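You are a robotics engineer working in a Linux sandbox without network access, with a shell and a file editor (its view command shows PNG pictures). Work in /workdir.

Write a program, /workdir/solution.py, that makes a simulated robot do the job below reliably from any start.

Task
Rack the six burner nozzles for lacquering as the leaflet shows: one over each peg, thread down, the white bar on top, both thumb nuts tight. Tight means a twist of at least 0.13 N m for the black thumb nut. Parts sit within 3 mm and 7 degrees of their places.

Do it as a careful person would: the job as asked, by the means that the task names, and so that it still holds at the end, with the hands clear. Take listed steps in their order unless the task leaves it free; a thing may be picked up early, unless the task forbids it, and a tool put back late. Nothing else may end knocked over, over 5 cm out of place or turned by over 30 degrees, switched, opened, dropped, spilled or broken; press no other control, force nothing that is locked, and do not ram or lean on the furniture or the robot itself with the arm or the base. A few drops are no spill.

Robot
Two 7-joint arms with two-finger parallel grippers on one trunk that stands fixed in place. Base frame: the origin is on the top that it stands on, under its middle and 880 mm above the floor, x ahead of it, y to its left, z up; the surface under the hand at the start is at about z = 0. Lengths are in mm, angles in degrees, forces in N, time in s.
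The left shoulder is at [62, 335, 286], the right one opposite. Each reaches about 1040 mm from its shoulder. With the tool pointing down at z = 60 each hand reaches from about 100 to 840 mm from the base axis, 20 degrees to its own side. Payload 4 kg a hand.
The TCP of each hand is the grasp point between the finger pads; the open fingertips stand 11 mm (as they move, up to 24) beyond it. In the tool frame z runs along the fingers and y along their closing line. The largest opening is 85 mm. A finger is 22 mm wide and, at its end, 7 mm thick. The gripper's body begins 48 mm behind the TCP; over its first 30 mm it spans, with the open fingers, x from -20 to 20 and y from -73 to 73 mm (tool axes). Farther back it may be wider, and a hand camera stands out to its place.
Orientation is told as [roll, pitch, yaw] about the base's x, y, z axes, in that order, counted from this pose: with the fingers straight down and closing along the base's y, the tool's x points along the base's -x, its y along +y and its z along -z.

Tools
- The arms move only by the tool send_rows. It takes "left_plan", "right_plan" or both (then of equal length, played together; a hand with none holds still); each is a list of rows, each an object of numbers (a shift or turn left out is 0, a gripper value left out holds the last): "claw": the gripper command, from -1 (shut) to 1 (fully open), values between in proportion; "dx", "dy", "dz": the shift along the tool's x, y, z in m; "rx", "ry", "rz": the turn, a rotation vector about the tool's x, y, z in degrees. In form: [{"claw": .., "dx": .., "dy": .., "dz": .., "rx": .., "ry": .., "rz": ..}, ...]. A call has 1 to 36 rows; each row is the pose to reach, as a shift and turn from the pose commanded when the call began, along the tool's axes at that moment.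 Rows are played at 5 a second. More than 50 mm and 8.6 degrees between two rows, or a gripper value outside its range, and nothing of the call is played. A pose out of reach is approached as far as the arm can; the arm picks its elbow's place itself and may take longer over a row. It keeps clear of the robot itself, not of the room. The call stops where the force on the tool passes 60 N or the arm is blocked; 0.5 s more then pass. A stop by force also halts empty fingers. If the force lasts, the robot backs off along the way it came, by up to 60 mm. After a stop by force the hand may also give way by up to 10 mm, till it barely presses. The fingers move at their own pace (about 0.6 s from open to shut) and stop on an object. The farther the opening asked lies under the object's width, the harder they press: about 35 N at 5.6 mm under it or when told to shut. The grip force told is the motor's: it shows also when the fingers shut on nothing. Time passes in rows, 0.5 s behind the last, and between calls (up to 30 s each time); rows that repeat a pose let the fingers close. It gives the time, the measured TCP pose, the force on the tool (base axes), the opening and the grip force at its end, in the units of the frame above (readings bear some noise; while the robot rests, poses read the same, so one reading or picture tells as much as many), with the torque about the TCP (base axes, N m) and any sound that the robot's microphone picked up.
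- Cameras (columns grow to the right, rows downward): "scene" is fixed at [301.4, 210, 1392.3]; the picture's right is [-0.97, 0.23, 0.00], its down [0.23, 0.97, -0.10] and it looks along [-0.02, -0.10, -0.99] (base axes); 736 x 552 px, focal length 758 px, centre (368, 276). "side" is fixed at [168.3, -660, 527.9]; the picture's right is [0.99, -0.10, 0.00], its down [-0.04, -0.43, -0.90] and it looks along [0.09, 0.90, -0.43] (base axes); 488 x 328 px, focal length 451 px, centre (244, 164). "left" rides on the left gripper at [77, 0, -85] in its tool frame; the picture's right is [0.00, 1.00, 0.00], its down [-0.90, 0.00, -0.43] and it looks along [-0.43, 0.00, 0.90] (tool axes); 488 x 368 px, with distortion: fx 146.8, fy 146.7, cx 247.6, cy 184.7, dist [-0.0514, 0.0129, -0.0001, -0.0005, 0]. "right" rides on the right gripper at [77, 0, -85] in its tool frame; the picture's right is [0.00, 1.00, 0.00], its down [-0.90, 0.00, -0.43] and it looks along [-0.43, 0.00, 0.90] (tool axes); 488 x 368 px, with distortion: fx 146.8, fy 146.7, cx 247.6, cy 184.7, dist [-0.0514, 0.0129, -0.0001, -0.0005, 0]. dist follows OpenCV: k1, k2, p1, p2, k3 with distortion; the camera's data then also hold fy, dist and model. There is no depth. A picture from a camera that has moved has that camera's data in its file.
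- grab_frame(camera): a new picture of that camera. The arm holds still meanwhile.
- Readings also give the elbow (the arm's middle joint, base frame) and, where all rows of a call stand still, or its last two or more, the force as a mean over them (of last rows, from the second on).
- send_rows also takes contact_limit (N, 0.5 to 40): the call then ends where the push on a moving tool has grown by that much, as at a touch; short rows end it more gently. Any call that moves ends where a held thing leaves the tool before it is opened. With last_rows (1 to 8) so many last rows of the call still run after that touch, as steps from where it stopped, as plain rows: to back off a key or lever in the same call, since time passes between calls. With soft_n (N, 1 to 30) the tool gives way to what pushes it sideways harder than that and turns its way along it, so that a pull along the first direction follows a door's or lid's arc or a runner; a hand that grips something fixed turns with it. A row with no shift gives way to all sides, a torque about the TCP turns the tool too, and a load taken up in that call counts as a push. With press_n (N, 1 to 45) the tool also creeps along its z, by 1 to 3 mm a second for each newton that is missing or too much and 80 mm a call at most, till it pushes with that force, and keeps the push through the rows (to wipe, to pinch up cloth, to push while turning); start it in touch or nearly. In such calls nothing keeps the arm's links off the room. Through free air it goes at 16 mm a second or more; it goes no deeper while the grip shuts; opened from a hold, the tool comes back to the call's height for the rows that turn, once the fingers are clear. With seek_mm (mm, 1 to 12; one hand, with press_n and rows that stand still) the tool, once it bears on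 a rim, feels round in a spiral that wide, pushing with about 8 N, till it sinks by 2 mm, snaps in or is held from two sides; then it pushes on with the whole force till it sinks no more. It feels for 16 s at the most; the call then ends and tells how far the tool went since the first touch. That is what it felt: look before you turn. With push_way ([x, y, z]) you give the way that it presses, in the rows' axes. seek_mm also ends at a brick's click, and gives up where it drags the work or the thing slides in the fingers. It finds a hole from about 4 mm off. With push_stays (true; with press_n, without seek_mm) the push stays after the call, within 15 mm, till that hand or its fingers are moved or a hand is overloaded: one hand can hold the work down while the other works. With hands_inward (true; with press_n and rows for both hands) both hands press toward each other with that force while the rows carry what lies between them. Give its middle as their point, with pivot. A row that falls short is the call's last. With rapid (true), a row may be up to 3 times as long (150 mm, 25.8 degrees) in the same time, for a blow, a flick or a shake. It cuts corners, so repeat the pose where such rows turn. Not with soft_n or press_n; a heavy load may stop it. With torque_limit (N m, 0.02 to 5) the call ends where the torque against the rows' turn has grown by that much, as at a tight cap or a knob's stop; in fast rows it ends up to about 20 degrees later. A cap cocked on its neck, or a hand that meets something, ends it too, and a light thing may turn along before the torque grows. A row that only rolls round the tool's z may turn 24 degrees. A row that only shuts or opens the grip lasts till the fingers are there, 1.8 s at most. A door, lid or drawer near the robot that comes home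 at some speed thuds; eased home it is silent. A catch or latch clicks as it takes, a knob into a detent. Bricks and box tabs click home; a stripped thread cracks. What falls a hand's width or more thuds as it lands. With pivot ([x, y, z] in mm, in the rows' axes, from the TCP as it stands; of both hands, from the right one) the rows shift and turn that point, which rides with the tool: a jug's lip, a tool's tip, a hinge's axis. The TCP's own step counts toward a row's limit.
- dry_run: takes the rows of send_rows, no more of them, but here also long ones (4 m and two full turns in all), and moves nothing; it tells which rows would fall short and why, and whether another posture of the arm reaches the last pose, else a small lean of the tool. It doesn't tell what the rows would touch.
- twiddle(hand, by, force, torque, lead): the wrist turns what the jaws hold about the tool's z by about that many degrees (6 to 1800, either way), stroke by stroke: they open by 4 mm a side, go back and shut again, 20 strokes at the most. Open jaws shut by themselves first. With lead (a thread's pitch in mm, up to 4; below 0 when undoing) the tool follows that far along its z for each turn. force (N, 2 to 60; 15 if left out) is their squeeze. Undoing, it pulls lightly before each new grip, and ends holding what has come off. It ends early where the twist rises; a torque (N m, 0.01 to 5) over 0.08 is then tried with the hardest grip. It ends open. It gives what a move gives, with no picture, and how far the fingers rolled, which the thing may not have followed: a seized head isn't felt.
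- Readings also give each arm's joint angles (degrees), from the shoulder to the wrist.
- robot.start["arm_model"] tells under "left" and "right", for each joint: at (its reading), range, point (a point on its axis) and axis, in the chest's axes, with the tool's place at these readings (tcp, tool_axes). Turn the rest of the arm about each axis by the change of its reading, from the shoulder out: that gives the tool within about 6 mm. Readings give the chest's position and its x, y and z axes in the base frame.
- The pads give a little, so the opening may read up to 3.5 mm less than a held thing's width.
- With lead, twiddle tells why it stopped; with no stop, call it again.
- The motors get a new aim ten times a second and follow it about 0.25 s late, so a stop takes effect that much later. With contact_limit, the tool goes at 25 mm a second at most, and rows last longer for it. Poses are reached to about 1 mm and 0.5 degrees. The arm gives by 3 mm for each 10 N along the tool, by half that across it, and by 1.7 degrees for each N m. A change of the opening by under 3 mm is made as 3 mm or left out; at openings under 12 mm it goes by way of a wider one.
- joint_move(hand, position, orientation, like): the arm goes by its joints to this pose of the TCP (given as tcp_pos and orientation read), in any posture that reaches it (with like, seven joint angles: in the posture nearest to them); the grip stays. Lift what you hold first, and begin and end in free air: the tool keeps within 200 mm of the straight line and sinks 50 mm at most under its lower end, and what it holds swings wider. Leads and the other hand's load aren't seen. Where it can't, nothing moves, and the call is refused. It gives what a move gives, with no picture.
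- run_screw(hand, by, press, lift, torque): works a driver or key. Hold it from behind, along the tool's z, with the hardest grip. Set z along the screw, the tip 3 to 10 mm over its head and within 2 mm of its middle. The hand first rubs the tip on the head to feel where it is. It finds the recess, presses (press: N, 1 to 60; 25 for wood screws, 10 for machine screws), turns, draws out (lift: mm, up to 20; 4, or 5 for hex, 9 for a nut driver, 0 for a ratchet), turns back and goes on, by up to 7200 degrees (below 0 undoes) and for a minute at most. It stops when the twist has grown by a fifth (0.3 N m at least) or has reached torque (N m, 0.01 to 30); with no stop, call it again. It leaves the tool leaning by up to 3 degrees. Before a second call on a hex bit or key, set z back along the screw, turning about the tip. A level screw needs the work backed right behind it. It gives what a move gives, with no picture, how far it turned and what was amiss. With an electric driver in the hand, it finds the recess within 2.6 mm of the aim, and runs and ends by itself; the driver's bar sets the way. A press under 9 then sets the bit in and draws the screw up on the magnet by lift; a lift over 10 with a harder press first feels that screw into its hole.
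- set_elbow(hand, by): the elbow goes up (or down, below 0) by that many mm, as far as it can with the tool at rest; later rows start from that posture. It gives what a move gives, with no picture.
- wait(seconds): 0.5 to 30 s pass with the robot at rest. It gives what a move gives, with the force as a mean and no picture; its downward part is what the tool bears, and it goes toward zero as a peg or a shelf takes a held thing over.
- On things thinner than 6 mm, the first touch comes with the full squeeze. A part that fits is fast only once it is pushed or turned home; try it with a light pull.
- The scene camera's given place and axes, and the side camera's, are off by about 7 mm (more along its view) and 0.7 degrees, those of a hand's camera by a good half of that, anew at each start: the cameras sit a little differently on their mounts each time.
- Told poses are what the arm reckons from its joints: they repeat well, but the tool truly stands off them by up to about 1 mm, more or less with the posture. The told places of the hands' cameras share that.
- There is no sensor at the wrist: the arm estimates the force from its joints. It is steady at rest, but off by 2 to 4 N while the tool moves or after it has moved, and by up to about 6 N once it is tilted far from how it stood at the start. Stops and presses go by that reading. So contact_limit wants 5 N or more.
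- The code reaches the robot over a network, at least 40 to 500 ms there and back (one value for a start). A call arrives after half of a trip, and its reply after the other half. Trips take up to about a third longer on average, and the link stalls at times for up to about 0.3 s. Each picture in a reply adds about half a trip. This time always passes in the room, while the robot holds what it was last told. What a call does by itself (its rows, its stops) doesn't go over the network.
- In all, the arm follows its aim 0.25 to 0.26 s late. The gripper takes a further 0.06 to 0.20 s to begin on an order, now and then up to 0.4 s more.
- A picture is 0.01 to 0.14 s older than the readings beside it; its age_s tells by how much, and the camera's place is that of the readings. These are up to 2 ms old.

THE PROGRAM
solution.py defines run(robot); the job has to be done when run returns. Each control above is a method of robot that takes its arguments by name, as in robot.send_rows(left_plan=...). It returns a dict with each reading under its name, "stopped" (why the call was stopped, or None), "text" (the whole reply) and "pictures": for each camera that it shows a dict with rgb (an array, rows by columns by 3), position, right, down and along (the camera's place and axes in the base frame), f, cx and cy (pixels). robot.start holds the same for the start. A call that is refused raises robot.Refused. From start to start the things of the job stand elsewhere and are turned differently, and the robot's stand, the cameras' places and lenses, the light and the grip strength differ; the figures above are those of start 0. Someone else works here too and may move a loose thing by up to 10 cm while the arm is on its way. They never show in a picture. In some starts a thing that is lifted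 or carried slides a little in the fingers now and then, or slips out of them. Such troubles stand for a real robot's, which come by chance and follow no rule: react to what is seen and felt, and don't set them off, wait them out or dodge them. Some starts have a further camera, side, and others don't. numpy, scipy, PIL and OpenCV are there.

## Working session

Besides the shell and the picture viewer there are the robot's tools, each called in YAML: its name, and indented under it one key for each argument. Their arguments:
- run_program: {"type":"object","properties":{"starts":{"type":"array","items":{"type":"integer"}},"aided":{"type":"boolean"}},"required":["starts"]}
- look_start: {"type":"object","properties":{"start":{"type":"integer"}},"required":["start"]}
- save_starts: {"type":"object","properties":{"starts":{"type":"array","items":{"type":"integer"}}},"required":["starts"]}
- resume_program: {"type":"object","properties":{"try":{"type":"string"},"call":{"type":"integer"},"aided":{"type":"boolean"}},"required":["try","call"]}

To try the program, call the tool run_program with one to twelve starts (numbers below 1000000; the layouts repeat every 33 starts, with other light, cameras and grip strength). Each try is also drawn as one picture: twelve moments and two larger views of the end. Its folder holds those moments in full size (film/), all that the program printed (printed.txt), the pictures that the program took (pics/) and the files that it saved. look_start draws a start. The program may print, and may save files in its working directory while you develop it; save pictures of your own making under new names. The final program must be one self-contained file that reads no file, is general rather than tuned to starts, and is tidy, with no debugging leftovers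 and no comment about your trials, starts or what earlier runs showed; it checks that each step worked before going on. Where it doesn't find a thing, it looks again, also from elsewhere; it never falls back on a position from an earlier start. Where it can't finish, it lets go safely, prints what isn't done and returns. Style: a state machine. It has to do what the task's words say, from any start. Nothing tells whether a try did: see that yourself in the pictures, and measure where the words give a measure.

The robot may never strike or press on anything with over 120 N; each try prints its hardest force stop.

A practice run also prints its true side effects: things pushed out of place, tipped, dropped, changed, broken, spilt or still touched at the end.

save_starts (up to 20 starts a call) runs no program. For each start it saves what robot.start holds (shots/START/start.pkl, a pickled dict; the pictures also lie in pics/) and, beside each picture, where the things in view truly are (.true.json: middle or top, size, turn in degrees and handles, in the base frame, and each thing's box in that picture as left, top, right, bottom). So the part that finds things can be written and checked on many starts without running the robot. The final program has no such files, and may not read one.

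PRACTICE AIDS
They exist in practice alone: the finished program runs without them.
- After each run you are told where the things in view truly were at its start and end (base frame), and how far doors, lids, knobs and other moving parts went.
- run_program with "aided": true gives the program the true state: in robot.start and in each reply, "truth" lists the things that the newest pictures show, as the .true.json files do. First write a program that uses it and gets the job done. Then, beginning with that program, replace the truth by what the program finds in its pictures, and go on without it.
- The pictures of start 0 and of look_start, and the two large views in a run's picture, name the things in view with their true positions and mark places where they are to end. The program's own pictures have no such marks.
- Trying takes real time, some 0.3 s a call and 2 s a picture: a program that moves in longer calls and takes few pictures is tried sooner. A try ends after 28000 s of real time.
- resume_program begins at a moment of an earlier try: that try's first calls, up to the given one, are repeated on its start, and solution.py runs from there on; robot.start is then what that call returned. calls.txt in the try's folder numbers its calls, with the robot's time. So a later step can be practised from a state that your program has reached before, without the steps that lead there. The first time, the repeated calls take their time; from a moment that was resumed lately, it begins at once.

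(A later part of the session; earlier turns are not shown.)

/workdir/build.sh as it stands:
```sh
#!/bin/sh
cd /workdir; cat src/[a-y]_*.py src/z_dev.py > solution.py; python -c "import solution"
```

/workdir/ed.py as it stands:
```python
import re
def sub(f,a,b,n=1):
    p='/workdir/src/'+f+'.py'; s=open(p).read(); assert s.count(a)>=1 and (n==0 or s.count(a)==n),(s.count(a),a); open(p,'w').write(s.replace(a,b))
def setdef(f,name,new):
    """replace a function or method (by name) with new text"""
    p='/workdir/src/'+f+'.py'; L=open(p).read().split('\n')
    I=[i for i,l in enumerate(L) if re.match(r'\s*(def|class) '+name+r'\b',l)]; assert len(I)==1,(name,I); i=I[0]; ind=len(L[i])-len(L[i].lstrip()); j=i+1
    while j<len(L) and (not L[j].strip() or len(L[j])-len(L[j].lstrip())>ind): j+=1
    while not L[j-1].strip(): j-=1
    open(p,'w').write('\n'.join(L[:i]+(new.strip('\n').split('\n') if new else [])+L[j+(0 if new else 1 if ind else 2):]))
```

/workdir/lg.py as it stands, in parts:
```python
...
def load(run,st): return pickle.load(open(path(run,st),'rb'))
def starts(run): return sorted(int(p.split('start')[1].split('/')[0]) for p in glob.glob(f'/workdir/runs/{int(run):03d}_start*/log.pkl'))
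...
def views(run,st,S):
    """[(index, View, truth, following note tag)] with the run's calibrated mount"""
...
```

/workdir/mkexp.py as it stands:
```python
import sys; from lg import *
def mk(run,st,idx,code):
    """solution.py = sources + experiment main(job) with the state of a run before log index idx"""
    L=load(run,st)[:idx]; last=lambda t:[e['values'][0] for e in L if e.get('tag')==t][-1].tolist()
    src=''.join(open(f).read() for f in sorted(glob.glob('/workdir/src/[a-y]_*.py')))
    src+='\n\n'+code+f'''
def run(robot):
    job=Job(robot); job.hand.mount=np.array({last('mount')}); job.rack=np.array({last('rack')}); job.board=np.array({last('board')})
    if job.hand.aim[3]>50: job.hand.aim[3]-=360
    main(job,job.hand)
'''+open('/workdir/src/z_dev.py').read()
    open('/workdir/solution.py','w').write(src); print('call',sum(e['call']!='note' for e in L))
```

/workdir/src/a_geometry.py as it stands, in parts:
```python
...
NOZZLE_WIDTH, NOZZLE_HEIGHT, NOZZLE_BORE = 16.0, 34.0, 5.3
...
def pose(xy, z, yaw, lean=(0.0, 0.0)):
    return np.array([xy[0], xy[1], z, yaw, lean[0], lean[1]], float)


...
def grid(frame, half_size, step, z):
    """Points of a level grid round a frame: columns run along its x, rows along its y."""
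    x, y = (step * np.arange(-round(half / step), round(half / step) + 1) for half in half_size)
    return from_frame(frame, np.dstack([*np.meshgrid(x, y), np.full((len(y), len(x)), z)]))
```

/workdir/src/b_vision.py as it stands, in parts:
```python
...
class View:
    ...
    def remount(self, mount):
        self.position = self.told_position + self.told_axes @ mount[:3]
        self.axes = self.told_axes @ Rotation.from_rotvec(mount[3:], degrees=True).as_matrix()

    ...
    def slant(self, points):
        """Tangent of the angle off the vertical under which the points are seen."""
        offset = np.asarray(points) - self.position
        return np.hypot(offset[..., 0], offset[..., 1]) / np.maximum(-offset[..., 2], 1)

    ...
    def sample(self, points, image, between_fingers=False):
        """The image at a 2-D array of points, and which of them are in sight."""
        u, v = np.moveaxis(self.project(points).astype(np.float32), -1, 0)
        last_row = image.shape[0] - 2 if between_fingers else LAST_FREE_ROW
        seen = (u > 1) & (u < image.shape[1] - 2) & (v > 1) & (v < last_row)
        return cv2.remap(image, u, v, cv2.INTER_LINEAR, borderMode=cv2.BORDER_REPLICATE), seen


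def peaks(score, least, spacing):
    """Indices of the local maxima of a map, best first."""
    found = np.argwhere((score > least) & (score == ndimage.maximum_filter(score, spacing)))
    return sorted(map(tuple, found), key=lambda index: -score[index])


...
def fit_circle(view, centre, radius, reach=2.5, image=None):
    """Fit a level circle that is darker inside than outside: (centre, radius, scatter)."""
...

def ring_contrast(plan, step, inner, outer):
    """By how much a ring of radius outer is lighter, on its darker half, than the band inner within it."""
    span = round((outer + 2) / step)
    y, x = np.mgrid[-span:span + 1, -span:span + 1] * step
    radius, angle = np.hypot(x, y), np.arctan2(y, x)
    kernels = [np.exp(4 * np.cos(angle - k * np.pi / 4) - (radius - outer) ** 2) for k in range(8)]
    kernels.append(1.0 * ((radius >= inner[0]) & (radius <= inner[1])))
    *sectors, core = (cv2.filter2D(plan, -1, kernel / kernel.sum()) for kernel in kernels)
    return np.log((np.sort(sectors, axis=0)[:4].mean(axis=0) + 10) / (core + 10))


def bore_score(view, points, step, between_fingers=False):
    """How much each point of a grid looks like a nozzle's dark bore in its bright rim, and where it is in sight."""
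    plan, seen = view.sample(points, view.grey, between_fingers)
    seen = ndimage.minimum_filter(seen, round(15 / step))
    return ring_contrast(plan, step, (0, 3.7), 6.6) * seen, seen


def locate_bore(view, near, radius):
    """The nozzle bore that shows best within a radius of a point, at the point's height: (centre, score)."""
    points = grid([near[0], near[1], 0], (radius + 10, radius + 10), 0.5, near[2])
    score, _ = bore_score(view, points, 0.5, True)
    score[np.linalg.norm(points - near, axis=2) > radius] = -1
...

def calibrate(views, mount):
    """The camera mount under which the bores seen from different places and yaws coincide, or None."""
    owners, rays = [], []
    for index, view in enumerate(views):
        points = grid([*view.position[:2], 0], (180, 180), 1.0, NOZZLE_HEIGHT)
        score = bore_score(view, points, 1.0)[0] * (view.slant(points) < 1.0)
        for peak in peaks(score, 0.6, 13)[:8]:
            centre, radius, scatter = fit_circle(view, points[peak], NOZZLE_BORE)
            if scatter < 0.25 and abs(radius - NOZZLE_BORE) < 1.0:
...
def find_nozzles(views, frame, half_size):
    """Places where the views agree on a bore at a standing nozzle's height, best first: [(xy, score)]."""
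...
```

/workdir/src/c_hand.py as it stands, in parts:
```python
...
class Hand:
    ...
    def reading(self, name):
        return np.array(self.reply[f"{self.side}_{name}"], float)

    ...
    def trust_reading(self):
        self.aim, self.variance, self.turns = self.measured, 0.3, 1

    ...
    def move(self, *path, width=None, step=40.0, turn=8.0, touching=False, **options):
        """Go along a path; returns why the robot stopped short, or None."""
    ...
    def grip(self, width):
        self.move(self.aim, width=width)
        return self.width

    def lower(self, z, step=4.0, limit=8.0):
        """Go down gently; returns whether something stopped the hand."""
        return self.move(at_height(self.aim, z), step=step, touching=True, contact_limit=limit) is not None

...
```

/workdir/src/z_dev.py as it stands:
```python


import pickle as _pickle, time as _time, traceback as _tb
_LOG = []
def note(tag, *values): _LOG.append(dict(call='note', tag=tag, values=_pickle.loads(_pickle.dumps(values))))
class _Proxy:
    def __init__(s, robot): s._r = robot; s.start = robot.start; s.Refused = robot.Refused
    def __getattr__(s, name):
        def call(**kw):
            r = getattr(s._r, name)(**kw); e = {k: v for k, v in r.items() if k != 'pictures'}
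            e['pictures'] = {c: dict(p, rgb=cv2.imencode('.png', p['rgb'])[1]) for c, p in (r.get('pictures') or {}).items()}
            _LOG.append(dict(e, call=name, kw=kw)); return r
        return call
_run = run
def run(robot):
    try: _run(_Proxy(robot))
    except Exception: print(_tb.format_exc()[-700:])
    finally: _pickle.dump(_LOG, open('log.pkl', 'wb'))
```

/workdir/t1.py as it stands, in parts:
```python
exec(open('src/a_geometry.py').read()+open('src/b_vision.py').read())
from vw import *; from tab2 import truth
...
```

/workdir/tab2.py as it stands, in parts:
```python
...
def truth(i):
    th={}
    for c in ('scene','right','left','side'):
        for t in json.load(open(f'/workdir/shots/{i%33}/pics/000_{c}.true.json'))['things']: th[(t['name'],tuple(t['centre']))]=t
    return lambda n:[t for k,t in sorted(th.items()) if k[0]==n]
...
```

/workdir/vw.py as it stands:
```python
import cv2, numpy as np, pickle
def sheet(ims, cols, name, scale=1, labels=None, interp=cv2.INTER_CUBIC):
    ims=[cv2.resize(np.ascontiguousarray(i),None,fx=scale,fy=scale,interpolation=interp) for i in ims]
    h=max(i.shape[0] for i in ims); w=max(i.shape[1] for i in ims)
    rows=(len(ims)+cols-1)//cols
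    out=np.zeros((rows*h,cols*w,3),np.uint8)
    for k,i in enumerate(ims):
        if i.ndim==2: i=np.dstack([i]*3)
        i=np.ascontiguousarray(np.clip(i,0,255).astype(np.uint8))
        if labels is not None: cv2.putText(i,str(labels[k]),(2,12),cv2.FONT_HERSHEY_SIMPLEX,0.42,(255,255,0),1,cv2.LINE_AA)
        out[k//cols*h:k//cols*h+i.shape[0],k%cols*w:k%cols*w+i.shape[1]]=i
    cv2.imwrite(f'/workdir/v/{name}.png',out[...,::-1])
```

View /workdir/v/a.png

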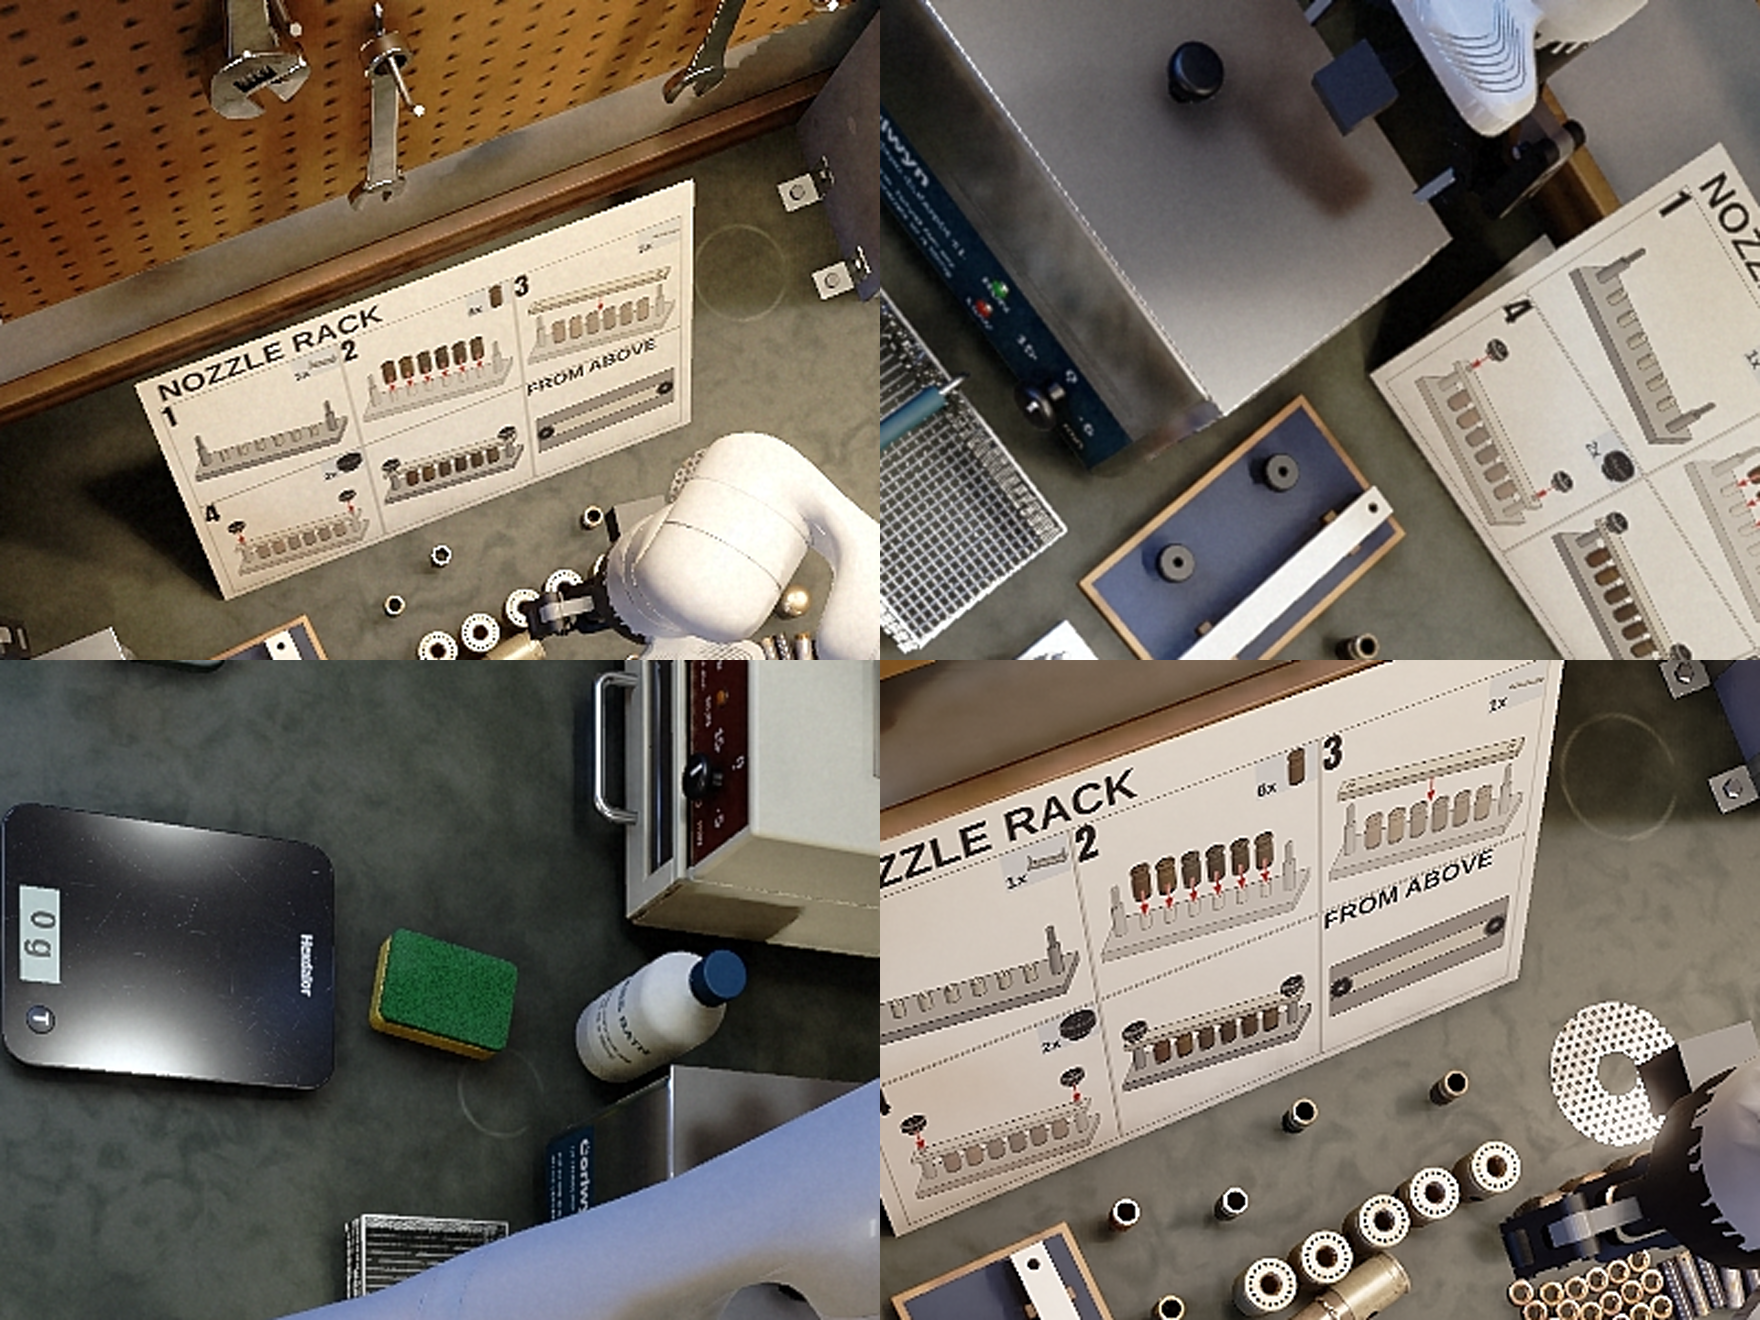

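```bash
cd /workdir && cat > e1.py <<'E'
from ed import *
setdef('b_vision','ring_contrast','''
def ring_contrast(plan, step, inner, outer):
    """By how much a ring of radius outer is lighter, on its darker half, than the band inner within it."""
    span = round((outer + 2) / step)
    y, x = np.mgrid[-span:span + 1, -span:span + 1] * step
    radius, angle = np.hypot(x, y), np.arctan2(y, x)
    kernels = [np.exp(4 * np.cos(angle - k * np.pi / 4) - (radius - outer) ** 2) for k in range(8)]
    sectors = [cv2.filter2D(plan, -1, kernel / kernel.sum()) for kernel in kernels]
    return np.log((np.sort(sectors, axis=0)[:4].mean(axis=0) + 10) / (band_mean(plan, step, *inner) + 10))
''')
sub('b_vision','def ring_contrast(','''def band_mean(plan, step, inner, outer):
    """The mean of a plan between two radii round each of its points."""
    span = round(outer / step) + 1
    radius = np.hypot(*np.mgrid[-span:span + 1, -span:span + 1]) * step
    kernel = 1.0 * ((radius >= inner) & (radius <= outer))
    return cv2.filter2D(plan, -1, kernel / kernel.sum())


def ring_contrast(''')
setdef('b_vision','bore_score','''
def bore_score(view, points, step, between_fingers=False):
    """How much each point of a grid looks like a nozzle's dark bore in its thin, bright rim, and where it is in sight."""
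    plan, seen = view.sample(points, view.grey, between_fingers)
    seen = ndimage.minimum_filter(seen, round(15 / step))
    score = ring_contrast(plan, step, (0, 3.7), 6.6)
    if not between_fingers:
        thin = np.log((band_mean(plan, step, 6.0, 7.6) + 10) / (band_mean(plan, step, 8.4, 10.0) + 10))
        score *= np.clip(1 + 4 * thin, 0, 1)
    return score * seen, seen
''')
setdef('b_vision','calibrate','''
def calibrate(views):
    """The camera mount under which the bores seen from different places and yaws coincide, or None."""
    owners, rays = [], []
    for index, view in enumerate(views):
        points = grid([*view.position[:2], 0], (200, 200), 1.0, NOZZLE_HEIGHT)
        score = bore_score(view, points, 1.0)[0] * (view.slant(points) < 1.1)
        for peak in peaks(score, 0.6, 13)[:8]:
            centre, radius, scatter = fit_circle(view, points[peak], NOZZLE_BORE)
            if scatter < 0.3 and abs(radius - NOZZLE_BORE) < 1.2:
                owners.append(index)
                rays.append((centre - view.position) @ view.axes)
    if len(rays) < 10:
        return None
    owners, rays = np.array(owners), np.array(rays)
    axes = np.array([views[index].told_axes for index in owners])
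    positions = np.array([views[index].told_position for index in owners])
    first, second = np.nonzero(owners[:, None] < owners)

    def gaps(trial):
        origin = positions + axes @ trial[:3]
        way = np.einsum("nij,nj->ni", axes, Rotation.from_rotvec(trial[3:], degrees=True).apply(rays))
        spots = origin[:, :2] + way[:, :2] * (NOZZLE_HEIGHT - origin[:, 2:]) / way[:, 2:]
        return spots[first] - spots[second]

    def refined(trial):
        for gate in (6.0, 3.0, 1.5):
            same = np.linalg.norm(gaps(trial), axis=1) < gate
            trial = optimize.least_squares(lambda x: np.r_[gaps(x)[same].ravel(), x[:3] / 20, x[3:] / 2], trial,
                                           loss="cauchy", f_scale=gate / 5).x
        return trial

    def agreement(trial, scale):
        return np.exp(-np.sum(gaps(trial) ** 2, axis=1) / scale ** 2).sum()

    trials = [np.r_[shift, 0, 0, 0] for shift in itertools.product(np.arange(-18.0, 19, 3), repeat=3)]
    trials = sorted(trials, key=lambda trial: -agreement(trial, 4.0))[:6]
    mount = max(map(refined, trials), key=lambda trial: agreement(trial, 1.0))
    note("agreement", len(rays), agreement(mount, 1.0), agreement(mount, 8.0))
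    return mount if agreement(mount, 1.0) > max(12, 0.5 * agreement(mount, 8.0)) else None
''')
E
python e1.py && ./build.sh && cat > tc.py <<'E'
import sys,time,numpy as np,solution as S,lg
from tab2 import truth
np.set_printoptions(precision=2)
for run in map(int,sys.argv[1:]):
  for st in lg.starts(run):
    L=lg.load(run,st); V=lg.views(run,st,S)
    lo=max(i for i,e in enumerate(L) if e.get('tag')=='find board'); hi=([i for i,e in enumerate(L) if e.get('tag')=='mount']+[len(L)-2])[0]
    V=[v for v in V if lo<v.i<hi]
    for v in V: v.remount(np.zeros(6))
    t=time.time(); m=S.calibrate(V); t=time.time()-t
    a=S._LOG[-1]['values']
    if m is None: print(st,len(V),lg.fmt(a),None); continue
    for v in V: v.remount(m)
    T=np.array([x['centre'][:2] for x in truth(st)('burner nozzle')])
    F=S.find_nozzles(V,[300,T[:,1].mean(),0],(280,280))
    err=[np.linalg.norm(T-xy,axis=1).min() for xy,s in F[:6]]
    print(st,len(V),lg.fmt(a),m,'%.1fs'%t,np.array(err).round(1),np.array([s for _,s in F[:8]]))
E
python tc.py 13 14
```

```text
1 9 (35 44.8 52.9) [-2.8  -1.09 -2.8  -0.18 -0.54 -0.04] 1.1s [1.3 0.2 0.8 0.2 0.2 0.2] [1.81 1.73 1.72 1.7  1.68 1.67 0.52 0.51]
2 9 (27 38.1 40) [ 1.66  0.64 -1.75 -0.1   0.17  0.17] 1.1s [0.3 0.3 0.3 0.3 0.3 0.3] [1.99 1.79 1.7  1.65 1.59 1.32 0.54]
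3 9 (35 27.7 36.8) [-5.38  0.57 -8.5  -0.34 -0.15 -0.13] 1.1s [1.8 1.1 0.5 1.1 1.8 2.1] [1.54 1.53 1.49 1.49 1.42 1.31]
4 9 (28 26.1 29.6) [-3.38  1.82 -4.7   0.26  0.12 -0.01] 1.0s [0.2 0.8 0.2 1.3 0.8 0.2] [1.78 1.78 1.75 1.67 1.57 1.44 0.56 0.46]
5 9 (27 25 26.8) [ 0.98  1.09  3.52 -0.19  0.07 -0.02] 1.0s [1.1 0.5 0.5 0.5 0.5 0.5] [1.68 1.62 1.49 1.48 1.43 1.34 0.49]
6 9 (34 18.4 25) [ 0.05  3.07  3.52  0.22 -0.1   0.54] 1.1s [1.3 1.3 0.2 0.8 1.  0.8] [1.91 1.87 1.78 1.54 1.43 1.35 0.85 0.61]
6 9 (32 18.2 26.9) [ 0.34  3.21  3.69  0.3  -0.13  0.53] 1.1s [1.3 1.3 0.2 0.8 1.  0.2] [1.92 1.87 1.79 1.54 1.43 1.28 0.72 0.55]
7 9 (34 26.4 34.2) [-2.28 -0.12 -4.45  0.09  0.35  0.09] 1.1s [1. 0. 0. 1. 0. 1.] [1.88 1.75 1.73 1.47 1.37 1.3  0.51]
8 9 (41 53.1 67.1) [-0.49  4.09 -5.84  0.15  0.02 -0.07] 1.1s [0.2 0.2 1.2 1.  0.2 0.2] [1.85 1.82 1.77 1.75 1.52 1.41 0.5 ]
10 9 (38 38.3 47.9) [-3.71 -0.56 -3.87 -0.39 -0.1  -0.1 ] 1.1s [0.2 0.2 0.8 0.2 0.8 0.8] [1.87 1.76 1.73 1.56 1.56 1.51 0.63 0.59]
11 9 (34 31.8 37.9) [-0.3   2.13 -2.43 -0.3  -0.14  0.09] 1.0s [1.  0.  1.  1.4 1.  1. ] [2.03 1.84 1.66 1.59 1.54 1.36 0.72 0.57]
12 9 (23 17.5 20.9) [-4.28 -3.7  11.54  0.02 -0.17  0.33] 1.0s [1.  1.2 1.  1.  1.  1.3] [1.83 1.71 1.69 1.59 1.48 1.18]
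13 9 (32 25.3 31) [-3.41  1.55  5.87 -0.32 -0.3   0.4 ] 1.0s [1.1 1.2 0.7 0.3 1.1 1.1] [1.88 1.78 1.75 1.75 1.58 1.16 0.46]
14 9 (24 25.2 27.9) [ 1.17 -5.07  0.36  0.31 -0.12 -0.11] 0.9s [0.5 0.5 0.5 0.5 1.1 1.1] [1.54 1.52 1.44 1.42 1.42 1.39]
15 9 (31 30.4 34.5) [-0.26  1.49 -0.71  0.27 -0.07 -0.33] 1.1s [0.5 0.5 0.5 0.5 0.5 1.1] [1.95 1.86 1.72 1.65 1.54 1.52 0.7 ]
16 9 (28 28 32.7) [-1.91  1.56 -4.82  0.21 -0.79 -0.65] 1.0s [1.  0.2 1.  1.  1.  0.2] [1.58 1.52 1.51 1.42 1.33 1.3 ]
19 9 (30 29.1 32.3) [-4.15  1.2  -0.78 -0.14  0.15  0.1 ] 1.0s [0. 0. 1. 0. 0. 0.] [1.89 1.81 1.77 1.74 1.64 1.22]
20 9 (30 29.3 34.2) [-1.06  0.51 -1.36 -0.11  0.08 -0.37] 1.0s [0.3 0.3 0.3 0.3 0.3 0.3] [1.82 1.73 1.71 1.59 1.54 1.44]
```

```bash
cd /workdir
python tab2.py | cut -c1-200; python - <<'E'
import pickle
s=pickle.load(open('/workdir/shots/0/start.pkl','rb'))
m=s['arm_model']['right']; print({k:v for k,v in m.items() if k!='joints'} if isinstance(m,dict) else ''); print(str(m)[:1500])
E
```

```text
0 nut-cl [59. 52.] stud-cl 125 corner [-39. 111.] -3.0 rack [-162.  -20.] -7.0 stud-Lbase 162 reach [568. 601. 616. 672.]
1 nut-cl [66. 55.] stud-cl 111 corner [-51. 120.] -7.0 rack [-164.   17.] -4.0 stud-Lbase 186 reach [567. 600. 604. 669.]
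2 nut-cl [59. 68.] stud-cl 107 corner [-64. 110.] 6.0 rack [-142.  -32.] 6.0 stud-Lbase 205 reach [579. 580. 611. 647.]
3 nut-cl [57. 55.] stud-cl 108 corner [-51. 110.] -1.0 rack [-148.  -19.] -1.0 stud-Lbase 248 reach [510. 538. 553. 608.]
4 nut-cl [65. 65.] stud-cl 136 corner [-56. 118.] 0.0 rack [-157.  -29.] 11.0 stud-Lbase 284 reach [481. 504. 528. 573.] (array([ 218., -126.]), [420.0, 173.0, 231.0])
5 nut-cl [48. 49.] stud-cl 107 corner [-58. 102.] 0.0 rack [-152.  -29.] 0.0 stud-Lbase 177 reach [597. 616. 641. 685.]
6 nut-cl [50. 49.] stud-cl 109 corner [-61. 103.] 0.0 rack [-156.  -26.] 1.0 stud-Lbase 226 reach [508. 527. 550. 597.] (array([ 205., -168.]), [420.0, 173.0, 231.0])
7 nut-cl [50. 50.] stud-cl 132 corner [-60. 103.] 0.0 rack [-158.  -47.] 8.0 stud-Lbase 200 reach [548. 609. 627. 680.]
8 nut-cl [50. 50.] stud-cl 93 corner [-60. 102.] 0.0 rack [-149.   -9.] -2.0 stud-Lbase 155 reach [628. 636. 656. 705.]
9 nut-cl [49. 49.] stud-cl 107 corner [-58. 102.] 0.0 rack [-148.  -36.] -1.0 stud-Lbase 126 reach [680. 702. 728. 770.]
10 nut-cl [49. 49.] stud-cl 107 corner [-60. 102.] 0.0 rack [-152.  -30.] 0.0 stud-Lbase 270 reach [538. 563. 585. 632.]
11 nut-cl [49. 50.] stud-cl 115 corner [-58. 102.] 0.0 rack [-156.  -11.] 8.0 stud-Lbase 188 reach [564. 591. 608. 660.]
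12 nut-cl [50. 49.] stud-cl 103 corner [-61. 103.] 0.0 rack [-165.  -13.] -6.0 stud-Lbase 232 reach [515. 517. 541. 586.]
13 nut-cl [66. 67.] stud-cl 98 corner [-58. 119.] 0.0 rack [-151.    8.] 0.0 stud-Lbase 248 reach [576. 554. 580. 623.] (array([ 214., -130.]), [420.0, 173.0, 231.0])
14 nut-cl [50. 50.] stud-cl 125 corner [-61. 103.] 0.0 rack [-163.  -49.] -1.0 stud-Lbase 222 reach [540. 577. 602. 646.]
15 nut-cl [49. 49.] stud-cl 95 corner [-61. 103.] 0.0 rack [-148.  -25.] -4.0 stud-Lbase 155 reach [613. 622. 648. 691.]
16 nut-cl [50. 50.] stud-cl 94 corner [-61. 103.] 0.0 rack [-144.  -20.] 0.0 stud-Lbase 240 reach [623. 619. 647. 686.]
17 nut-cl [50. 53.] stud-cl 106 corner [-73. 103.] 2.0 rack [-168.  -20.] 0.0 stud-Lbase 137 reach [755. 770. 796. 839.]
18 nut-cl [49. 50.] stud-cl 131 corner [-59. 102.] 0.0 rack [-161.  -40.] 8.0 stud-Lbase 105 reach [702. 729. 758. 797.]
19 nut-cl [50. 50.] stud-cl 131 corner [-61. 103.] 0.0 rack [-164.  -42.] 6.0 stud-Lbase 264 reach [505. 546. 568. 615.]
20 nut-cl [57. 54.] stud-cl 98 corner [-52. 110.] -1.0 rack [-148.    2.] -2.0 stud-Lbase 230 reach [564. 562. 582. 633.]
21 nut-cl [50. 50.] stud-cl 108 corner [-58. 102.] 0.0 rack [-152.  -29.] 0.0 stud-Lbase 203 reach [572. 612. 628. 682.]
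22 nut-cl [62. 64.] stud-cl 108 corner [-59. 115.] 1.0 rack [-151.  -17.] 1.0 stud-Lbase 173 reach [591. 601. 625. 670.]
23 nut-cl [49. 50.] stud-cl 109 corner [-58. 102.] 0.0 rack [-153.  -29.] 0.0 stud-Lbase 212 reach [548. 586. 603. 656.]
24 nut-cl [51. 57.] stud-cl 107 corner [-50. 104.] 4.0 rack [-146.  -20.] 0.0 stud-Lbase 140 reach [612. 619. 645. 689.]
25 nut-cl [49. 49.] stud-cl 107 corner [-60. 102.] 0.0 rack [-151.  -31.] 0.0 stud-Lbase 280 reach [517. 540. 562. 608.]
26 nut-cl [47. 49.] stud-cl 131 corner [-40. 101.] 1.0 rack [-151.  -44.] 1.0 stud-Lbase 195 reach [543. 597. 613. 666.]
27 nut-cl [50. 48.] stud-cl 107 corner [-60. 102.] 0.0 rack [-151.  -28.] 2.0 stud-Lbase 191 reach [589. 606. 631. 675.]
28 nut-cl [56. 53.] stud-cl 96 corner [-59. 109.] -2.0 rack [-147.  -12.] -2.0 stud-Lbase 242 reach [503. 511. 531. 580.] (array([ 203., -186.]), [420.0, 173.0, 231.0])
29 nut-cl [46. 47.] stud-cl 101 corner [-56.  99.] 0.0 rack [-159.  -29.] -12.0 stud-Lbase 262 reach [562. 571. 599. 639.] (array([ 212., -168.]), [420.0, 173.0, 231.0])
30 nut-cl [50. 49.] stud-cl 111 corner [-59. 102.] 0.0 rack [-156.  -35.] -2.0 stud-Lbase 196 reach [576. 610. 630. 679.]
31 nut-cl [49. 49.] stud-cl 107 corner [-59. 102.] 0.0 rack [-152.  -30.] 0.0 stud-Lbase 219 reach [556. 589. 607. 658.]
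32 nut-cl [53. 54.] stud-cl 108 corner [-51. 106.] 1.0 rack [-143.  -28.] 1.0 stud-Lbase 175 reach [589. 620. 638. 689.]
[-251. -302.] [110.  -3.]
{'at': [41.83, 20.64, -3.53, 89.38, 1.32, 70.05, 134.35], 'range': [[-175.0, 175.0], [-126.0, 126.0], [-175.0, 175.0], [2.0, 145.0], [-175.0, 175.0], [-117.0, 117.0], [-175.0, 175.0]], 'point': [[60.0, -330.0, -128.3], [63.6, -334.0, 0.0], [123.1, -289.3, 196.9], [173.8, -235.3, 393.9], [306.4, -90.9, 322.8], [376.0, -19.7, 286.6], [375.8, -19.6, 119.2]], 'axis': [[0.0, 0.0, 1.0], [-0.667, 0.7451, 0.0], [-0.2626, -0.2351, -0.9358], [-0.7086, 0.7053, 0.0217], [-0.6577, -0.6713, 0.3417], [-0.7143, 0.6999, 0.0], [0.0004, 0.0004, 1.0]], 'slides': [False, False, False, False, False, False, False], 'tcp': [375.7, -19.7, -22.9], 'tool_axes': [[-1.0, 0.0011, 0.0004], [0.0011, 1.0, -0.0004], [-0.0004, -0.0004, -1.0]]}
{'at': [41.83, 20.64, -3.53, 89.38, 1.32, 70.05, 134.35], 'range': [[-175.0, 175.0], [-126.0, 126.0], [-175.0, 175.0], [2.0, 145.0], [-175.0, 175.0], [-117.0, 117.0], [-175.0, 175.0]], 'point': [[60.0, -330.0, -128.3], [63.6, -334.0, 0.0], [123.1, -289.3, 196.9], [173.8, -235.3, 393.9], [306.4, -90.9, 322.8], [376.0, -19.7, 286.6], [375.8, -19.6, 119.2]], 'axis': [[0.0, 0.0, 1.0], [-0.667, 0.7451, 0.0], [-0.2626, -0.2351, -0.9358], [-0.7086, 0.7053, 0.0217], [-0.6577, -0.6713, 0.3417], [-0.7143, 0.6999, 0.0], [0.0004, 0.0004, 1.0]], 'slides': [False, False, False, False, False, False, False], 'tcp': [375.7, -19.7, -22.9], 'tool_axes': [[-1.0, 0.0011, 0.0004], [0.0011, 1.0, -0.0004], [-0.0004, -0.0004, -1.0]]}
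```

```bash
cd /workdir && python - <<'E'
from mkexp import *
mk(14,6,243,'''
def main(job,hand):
    r=job.robot
    stud=hand.aim[:2].copy()
    hand.move(pose(stud,105,-120)); hand.lower(88)
    done=0
    for by in (60,90,120,150,180,240,120,120):
        t=hand.reply['clock']
        hand.reply=r.twiddle(hand='right',by=by,force=15,torque=0.2,lead=1.0); done+=hand.reply['fingers rolled']
        print(by,hand.reply['fingers rolled'],hand.reply['strokes'],round(hand.reply['clock']-t,1),(hand.measured-pose(stud,88,-120)).round(1),hand.reading('joint angles').round(),hand.reply['stopped'])
    hand.trust_reading()
    for k in range(12):
        t=hand.reply['clock']; z=88-done/360
        hand.move(pose(stud,z,-120),turn=8)
        hand.grip(20); m0=hand.reading('moment')[2]; g=hand.reading('grasp_force')
        hand.move(pose(stud,z,-220),turn=8,touching=True); hand.move(hand.aim,hand.aim,hand.aim); m1=hand.reading('moment')[2]; f=hand.reading('force')
        hand.grip(30); hand.move(hand.aim,hand.aim,hand.aim); m2=hand.reading('moment')[2]; done+=100
        print('own',done,round(hand.reply['clock']-t,1),g,m0,m1,m2,'held',round(m1-m2,2),(f-hand.reading('force')).round(1),hand.reading('joint angles').round())
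    for k in range(5):
        hand.move(pose(stud,82,-150))
        hand.grip(0); m0=hand.reading('moment')[2]; g=hand.reading('grasp_force')
        hand.move(pose(stud,82,-165),turn=3,touching=True); hand.move(hand.aim,hand.aim,hand.aim); m1=hand.reading('moment')[2]; f=hand.reading('force'); h=hand.reply.get('heard')
        hand.grip(30); hand.move(hand.aim,hand.aim,hand.aim); m2=hand.reading('moment')[2]
        v=r.grab_frame(camera='right')
        print('firm',g,m0,m1,m2,'held',round(m1-m2,2),(f-hand.reading('force')).round(1),h,[(t['centre'],t['yaw']) for t in v['truth'] if 'nut' in t['name']][:1])
''')
E
```

```text
call 194
```

resume_program:
  try: "014_start6"
  call: 194
  aided: true

```text
start 6: the program ran to its end; ended at 636 s after 119 calls; force stops 0; side effects: none; picture: runs/017_start6/film.png
truly, at the start (base frame, mm): steel lacquering rack middle [206.0, 79.0, 33.0], turned -90.0 degrees; burner nozzle middle [110.0, 59.0, 17.0], turned 12.0 degrees; burner nozzle middle [277.0, 45.0, 17.0], turned -35.0 degrees; burner nozzle middle [430.0, -164.0, 17.0], turned 17.0 degrees; burner nozzle middle [447.0, -80.0, 17.0], turned -179.0 degrees; burner nozzle middle [338.0, 37.0, 17.0], turned 74.0 degrees; burner nozzle middle [284.0, -40.0, 17.0], turned 0.0 degrees; white keeper bar middle [362.0, 102.0, 23.0], turned -1.0 degrees; black thumb nut middle [318.0, 156.0, 17.0], turned 89.0 degrees; black thumb nut middle [408.0, 155.0, 17.0], turned 89.0 degrees; cleaner lid middle [388.0, 337.0, 223.0], turned -91.0 degrees; 17 mm spanner middle [649.0, -71.0, 408.0], turned 166.0 degrees; ultrasonic cleaner middle [388.0, 337.0, 105.0], turned -91.0 degrees; nozzle rack leaflet middle [564.0, -70.0, 115.0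], turned -89.0 degrees; ultrasonic cleaner plug middle [686.0, 374.0, 170.0], turned -91.0 degrees; 19 mm spanner middle [647.0, -299.0, 399.0], turned 167.0 degrees
truly, at the end (base frame, mm): steel lacquering rack middle [205.0, 78.0, 33.0], turned -90.0 degrees; burner nozzle middle [205.0, 133.0, 28.0], turned 11.0 degrees; burner nozzle middle [205.0, 67.0, 28.0], turned -35.0 degrees; burner nozzle middle [206.0, 111.0, 28.0], turned 17.0 degrees; burner nozzle middle [206.0, 45.0, 28.0], turned -105.0 degrees; burner nozzle middle [206.0, 23.0, 28.0], turned 74.0 degrees; burner nozzle middle [205.0, 89.0, 28.0], turned 0.0 degrees; white keeper bar middle [205.0, 78.0, 50.0], turned -90.0 degrees; black thumb nut middle [205.0, 0.0, 60.0], turned -2.0 degrees; black thumb nut middle [408.0, 155.0, 17.0], turned 89.0 degrees; threaded pipe nipple middle [223.0, -67.0, 6.0], turned -73.0 degrees; threaded pipe nipple middle [231.0, -80.0, 6.0], turned -81.0 degrees; threaded pipe nipple middle [181.0, -83.0, 6.0], turned -77.0 degrees; threaded pipe nipple middle [235.0, -93.0, 6.0], turned -81.0 degrees; threaded pipe nipple middle [186.0, -95.0, 6.0], turned -78.0 degrees; threaded pipe nipple middle [192.0, -107.0, 6.0], turned -77.0 degrees
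truly, parts that move: cleaner timer turns from 0 (shut) to 270 (open) degrees: 0 at the start, 0 to 0 on the way, 0 at the end
 120.   2.  33. -68.] None
90 90.0 2 7.9 [-1.100e+00  5.000e-01  3.000e-01 -1.498e+02 -0.000e+00  1.000e-01] [  84.   28.   24.  121.  -20.   35. -136.] None
120 120.0 2 16.0 [-1.100e+00  2.000e-01 -1.000e-01 -1.497e+02 -1.000e-01 -1.000e-01] [  85.   28.   25.  121.  -20.   35. -136.] None
150 150.0 2 16.3 [-9.000e-01  4.000e-01 -3.000e-01 -1.798e+02  0.000e+00 -1.000e-01] [  92.   30.   34.  121.  -27.   37. -158.] None
180 180.0 3 24.1 [  -0.8    0.7   -0.7 -179.8   -0.2   -0.3] [  92.   30.   35.  121.  -28.   37. -158.] None
240 240.0 3 29.1 [ -1.6   0.7  -1.2 -59.7  -0.1  -0.1] [ 68.  27.   2. 120.  -1.  33. -65.] None
120 120.0 2 8.5 [-8.0e-01  1.1e+00 -1.5e+00  1.8e+02  0.0e+00 -1.0e-01] [  93.   30.   36.  121.  -29.   37. -157.] None
120 120.0 2 20.6 [ -1.1   0.7  -1.4 179.9  -0.2  -0.3] [  93.   30.   36.  121.  -29.   37. -157.] None
own 1180.0 9.5 17.7 -0.02 -0.02 -0.02 held 0.0 [-0.1  0.   0.1] [ 112.   44.   70.  122.  -54.   54. -175.]
own 1280.0 16.5 17.9 0.01 -0.04 -0.02 held -0.02 [0.  0.  0.1] [ 93.  30.  37. 122. -31.  37. -75.]
own 1380.0 15.4 16.9 0.08 0.05 0.02 held 0.03 [-0.3  0.3  0.3] [ 93.  30.  37. 122. -30.  37. -75.]
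own 1480.0 15.0 18.5 0.02 0.05 0.03 held 0.02 [-1.5  0.1 -1.1] [ 92.  31.  36. 121. -30.  37. -75.]
own 1580.0 14.8 18.0 0.15 0.08 0.07 held 0.01 [0.9 1.2 0.6] [ 92.  30.  36. 121. -30.  37. -76.]
own 1680.0 13.6 18.2 0.07 0.03 0.02 held 0.01 [-0.3 -0.1  0. ] [ 92.  30.  36. 122. -30.  36. -75.]
own 1780.0 13.0 17.8 0.13 0.05 0.1 held -0.05 [0.  0.  0.1] [ 93.  31.  37. 122. -31.  37. -74.]
own 1880.0 15.2 17.7 0.03 0.04 0.06 held -0.02 [-0.3  0.8 -0.1] [ 92.  31.  37. 122. -31.  37. -74.]
own 1980.0 13.1 18.5 -0.02 -0.06 -0.03 held -0.03 [0.1 0.  0.5] [ 93.  31.  37. 122. -31.  37. -74.]
own 2080.0 13.4 18.4 0.02 0.03 0.06 held -0.03 [0.1 0.  0.3] [ 92.  31.  37. 122. -31.  37. -74.]
own 2180.0 15.4 18.8 0.0 -0.03 0.07 held -0.1 [ 0.8  0.  -0.4] [ 92.  31.  36. 122. -31.  37. -75.]
own 2280.0 13.6 17.6 -0.01 0.09 0.13 held -0.04 [-0.2  0.2  0.2] [ 93.  31.  37. 122. -31.  37. -75.]
firm 40.1 -0.05 -0.03 -0.01 held -0.02 [ 0.  -0.1  0.1] None [([205.0, 0.0, 60.0], 58.0)]
firm 39.9 -0.04 -0.04 -0.03 held -0.01 [ 0.  -0.1  0.2] None [([205.0, 0.0, 60.0], 43.0)]
firm 39.7 -0.01 -0.07 -0.05 held -0.02 [ 0.  -0.1  0.1] None [([205.0, 0.0, 60.0], 28.0)]
firm 39.7 0.06 -0.05 -0.07 held 0.02 [0.  0.  0.1] None [([205.0, 0.0, 60.0], 13.0)]
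firm 39.7 0.0 0.06 0.07 held -0.01 [0.2 0.  0.1] None [([205.0, 0.0, 60.0], -2.0)]
```

```bash
cd /workdir
python lg.py 14 all twiddle | awk '/==/{printf "\n%s: ",$2} /twiddle/{printf "%s ",$4}'; echo; python lg.py 14 all find | awk '/==/{printf "\n%s: ",$2} /find/{printf "%s %s | ",$4,$5}'; ./build.sh; python - <<'E'
import solution as S, lg, numpy as np, cv2
from vw import sheet
ims=[]
for run,st in [(13,1),(13,2),(13,3),(13,4),(13,5),(14,6),(14,7),(14,10),(14,11),(14,13),(14,14),(14,15),(14,19),(14,20)]:
    V=[v for v in lg.views(run,st,S) if v.tag=='rack']
    for k in (4,8):
        if k<len(V):
            v=V[k]; ims.append(v.sample(S.grid(v.note[0],(105,36),0.25,44.5 if k==4 else 52.5),v.rgb)[0])
sheet(ims,4,'a',0.55)
E
```

```text
6: 720 1440 2160 2358 720 1440 2051 0 2 1 2 
7: 720 1440 2160 2366 
8: 
10: 720 1440 2160 2358 720 1440 2050 2052 0 2 2 2 
11: 720 1440 2160 2367 
12: 
13: 720 1440 2160 2343 720 1440 2043 
14: 0 
15: 720 1440 2160 2361 
16: 
19: 720 1440 2160 2366 720 1386 1867 2 2 1 28 
20: 720 1440 2160 2357 720 1404 1871 

6: rack 0.79 | board 0.81 | 
7: rack 0.91 | board 0.83 | 
8: rack 0.85 | board 0.79 | 
10: rack 0.98 | board 0.79 | 
11: rack 0.92 | board 0.79 | 
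12: rack 0.52 | board 0.74 | rack 0.43 | board 0.16 | rack 0.66 | board 0.79 | 
13: rack 0.88 | board 0.83 | 
14: rack 0.88 | board 0.82 | 
15: rack 0.85 | board 0.86 | 
16: rack 0.95 | board 0.81 | 
19: rack 0.85 | board 0.78 | 
20: rack 0.91 | board 0.83 | 
```

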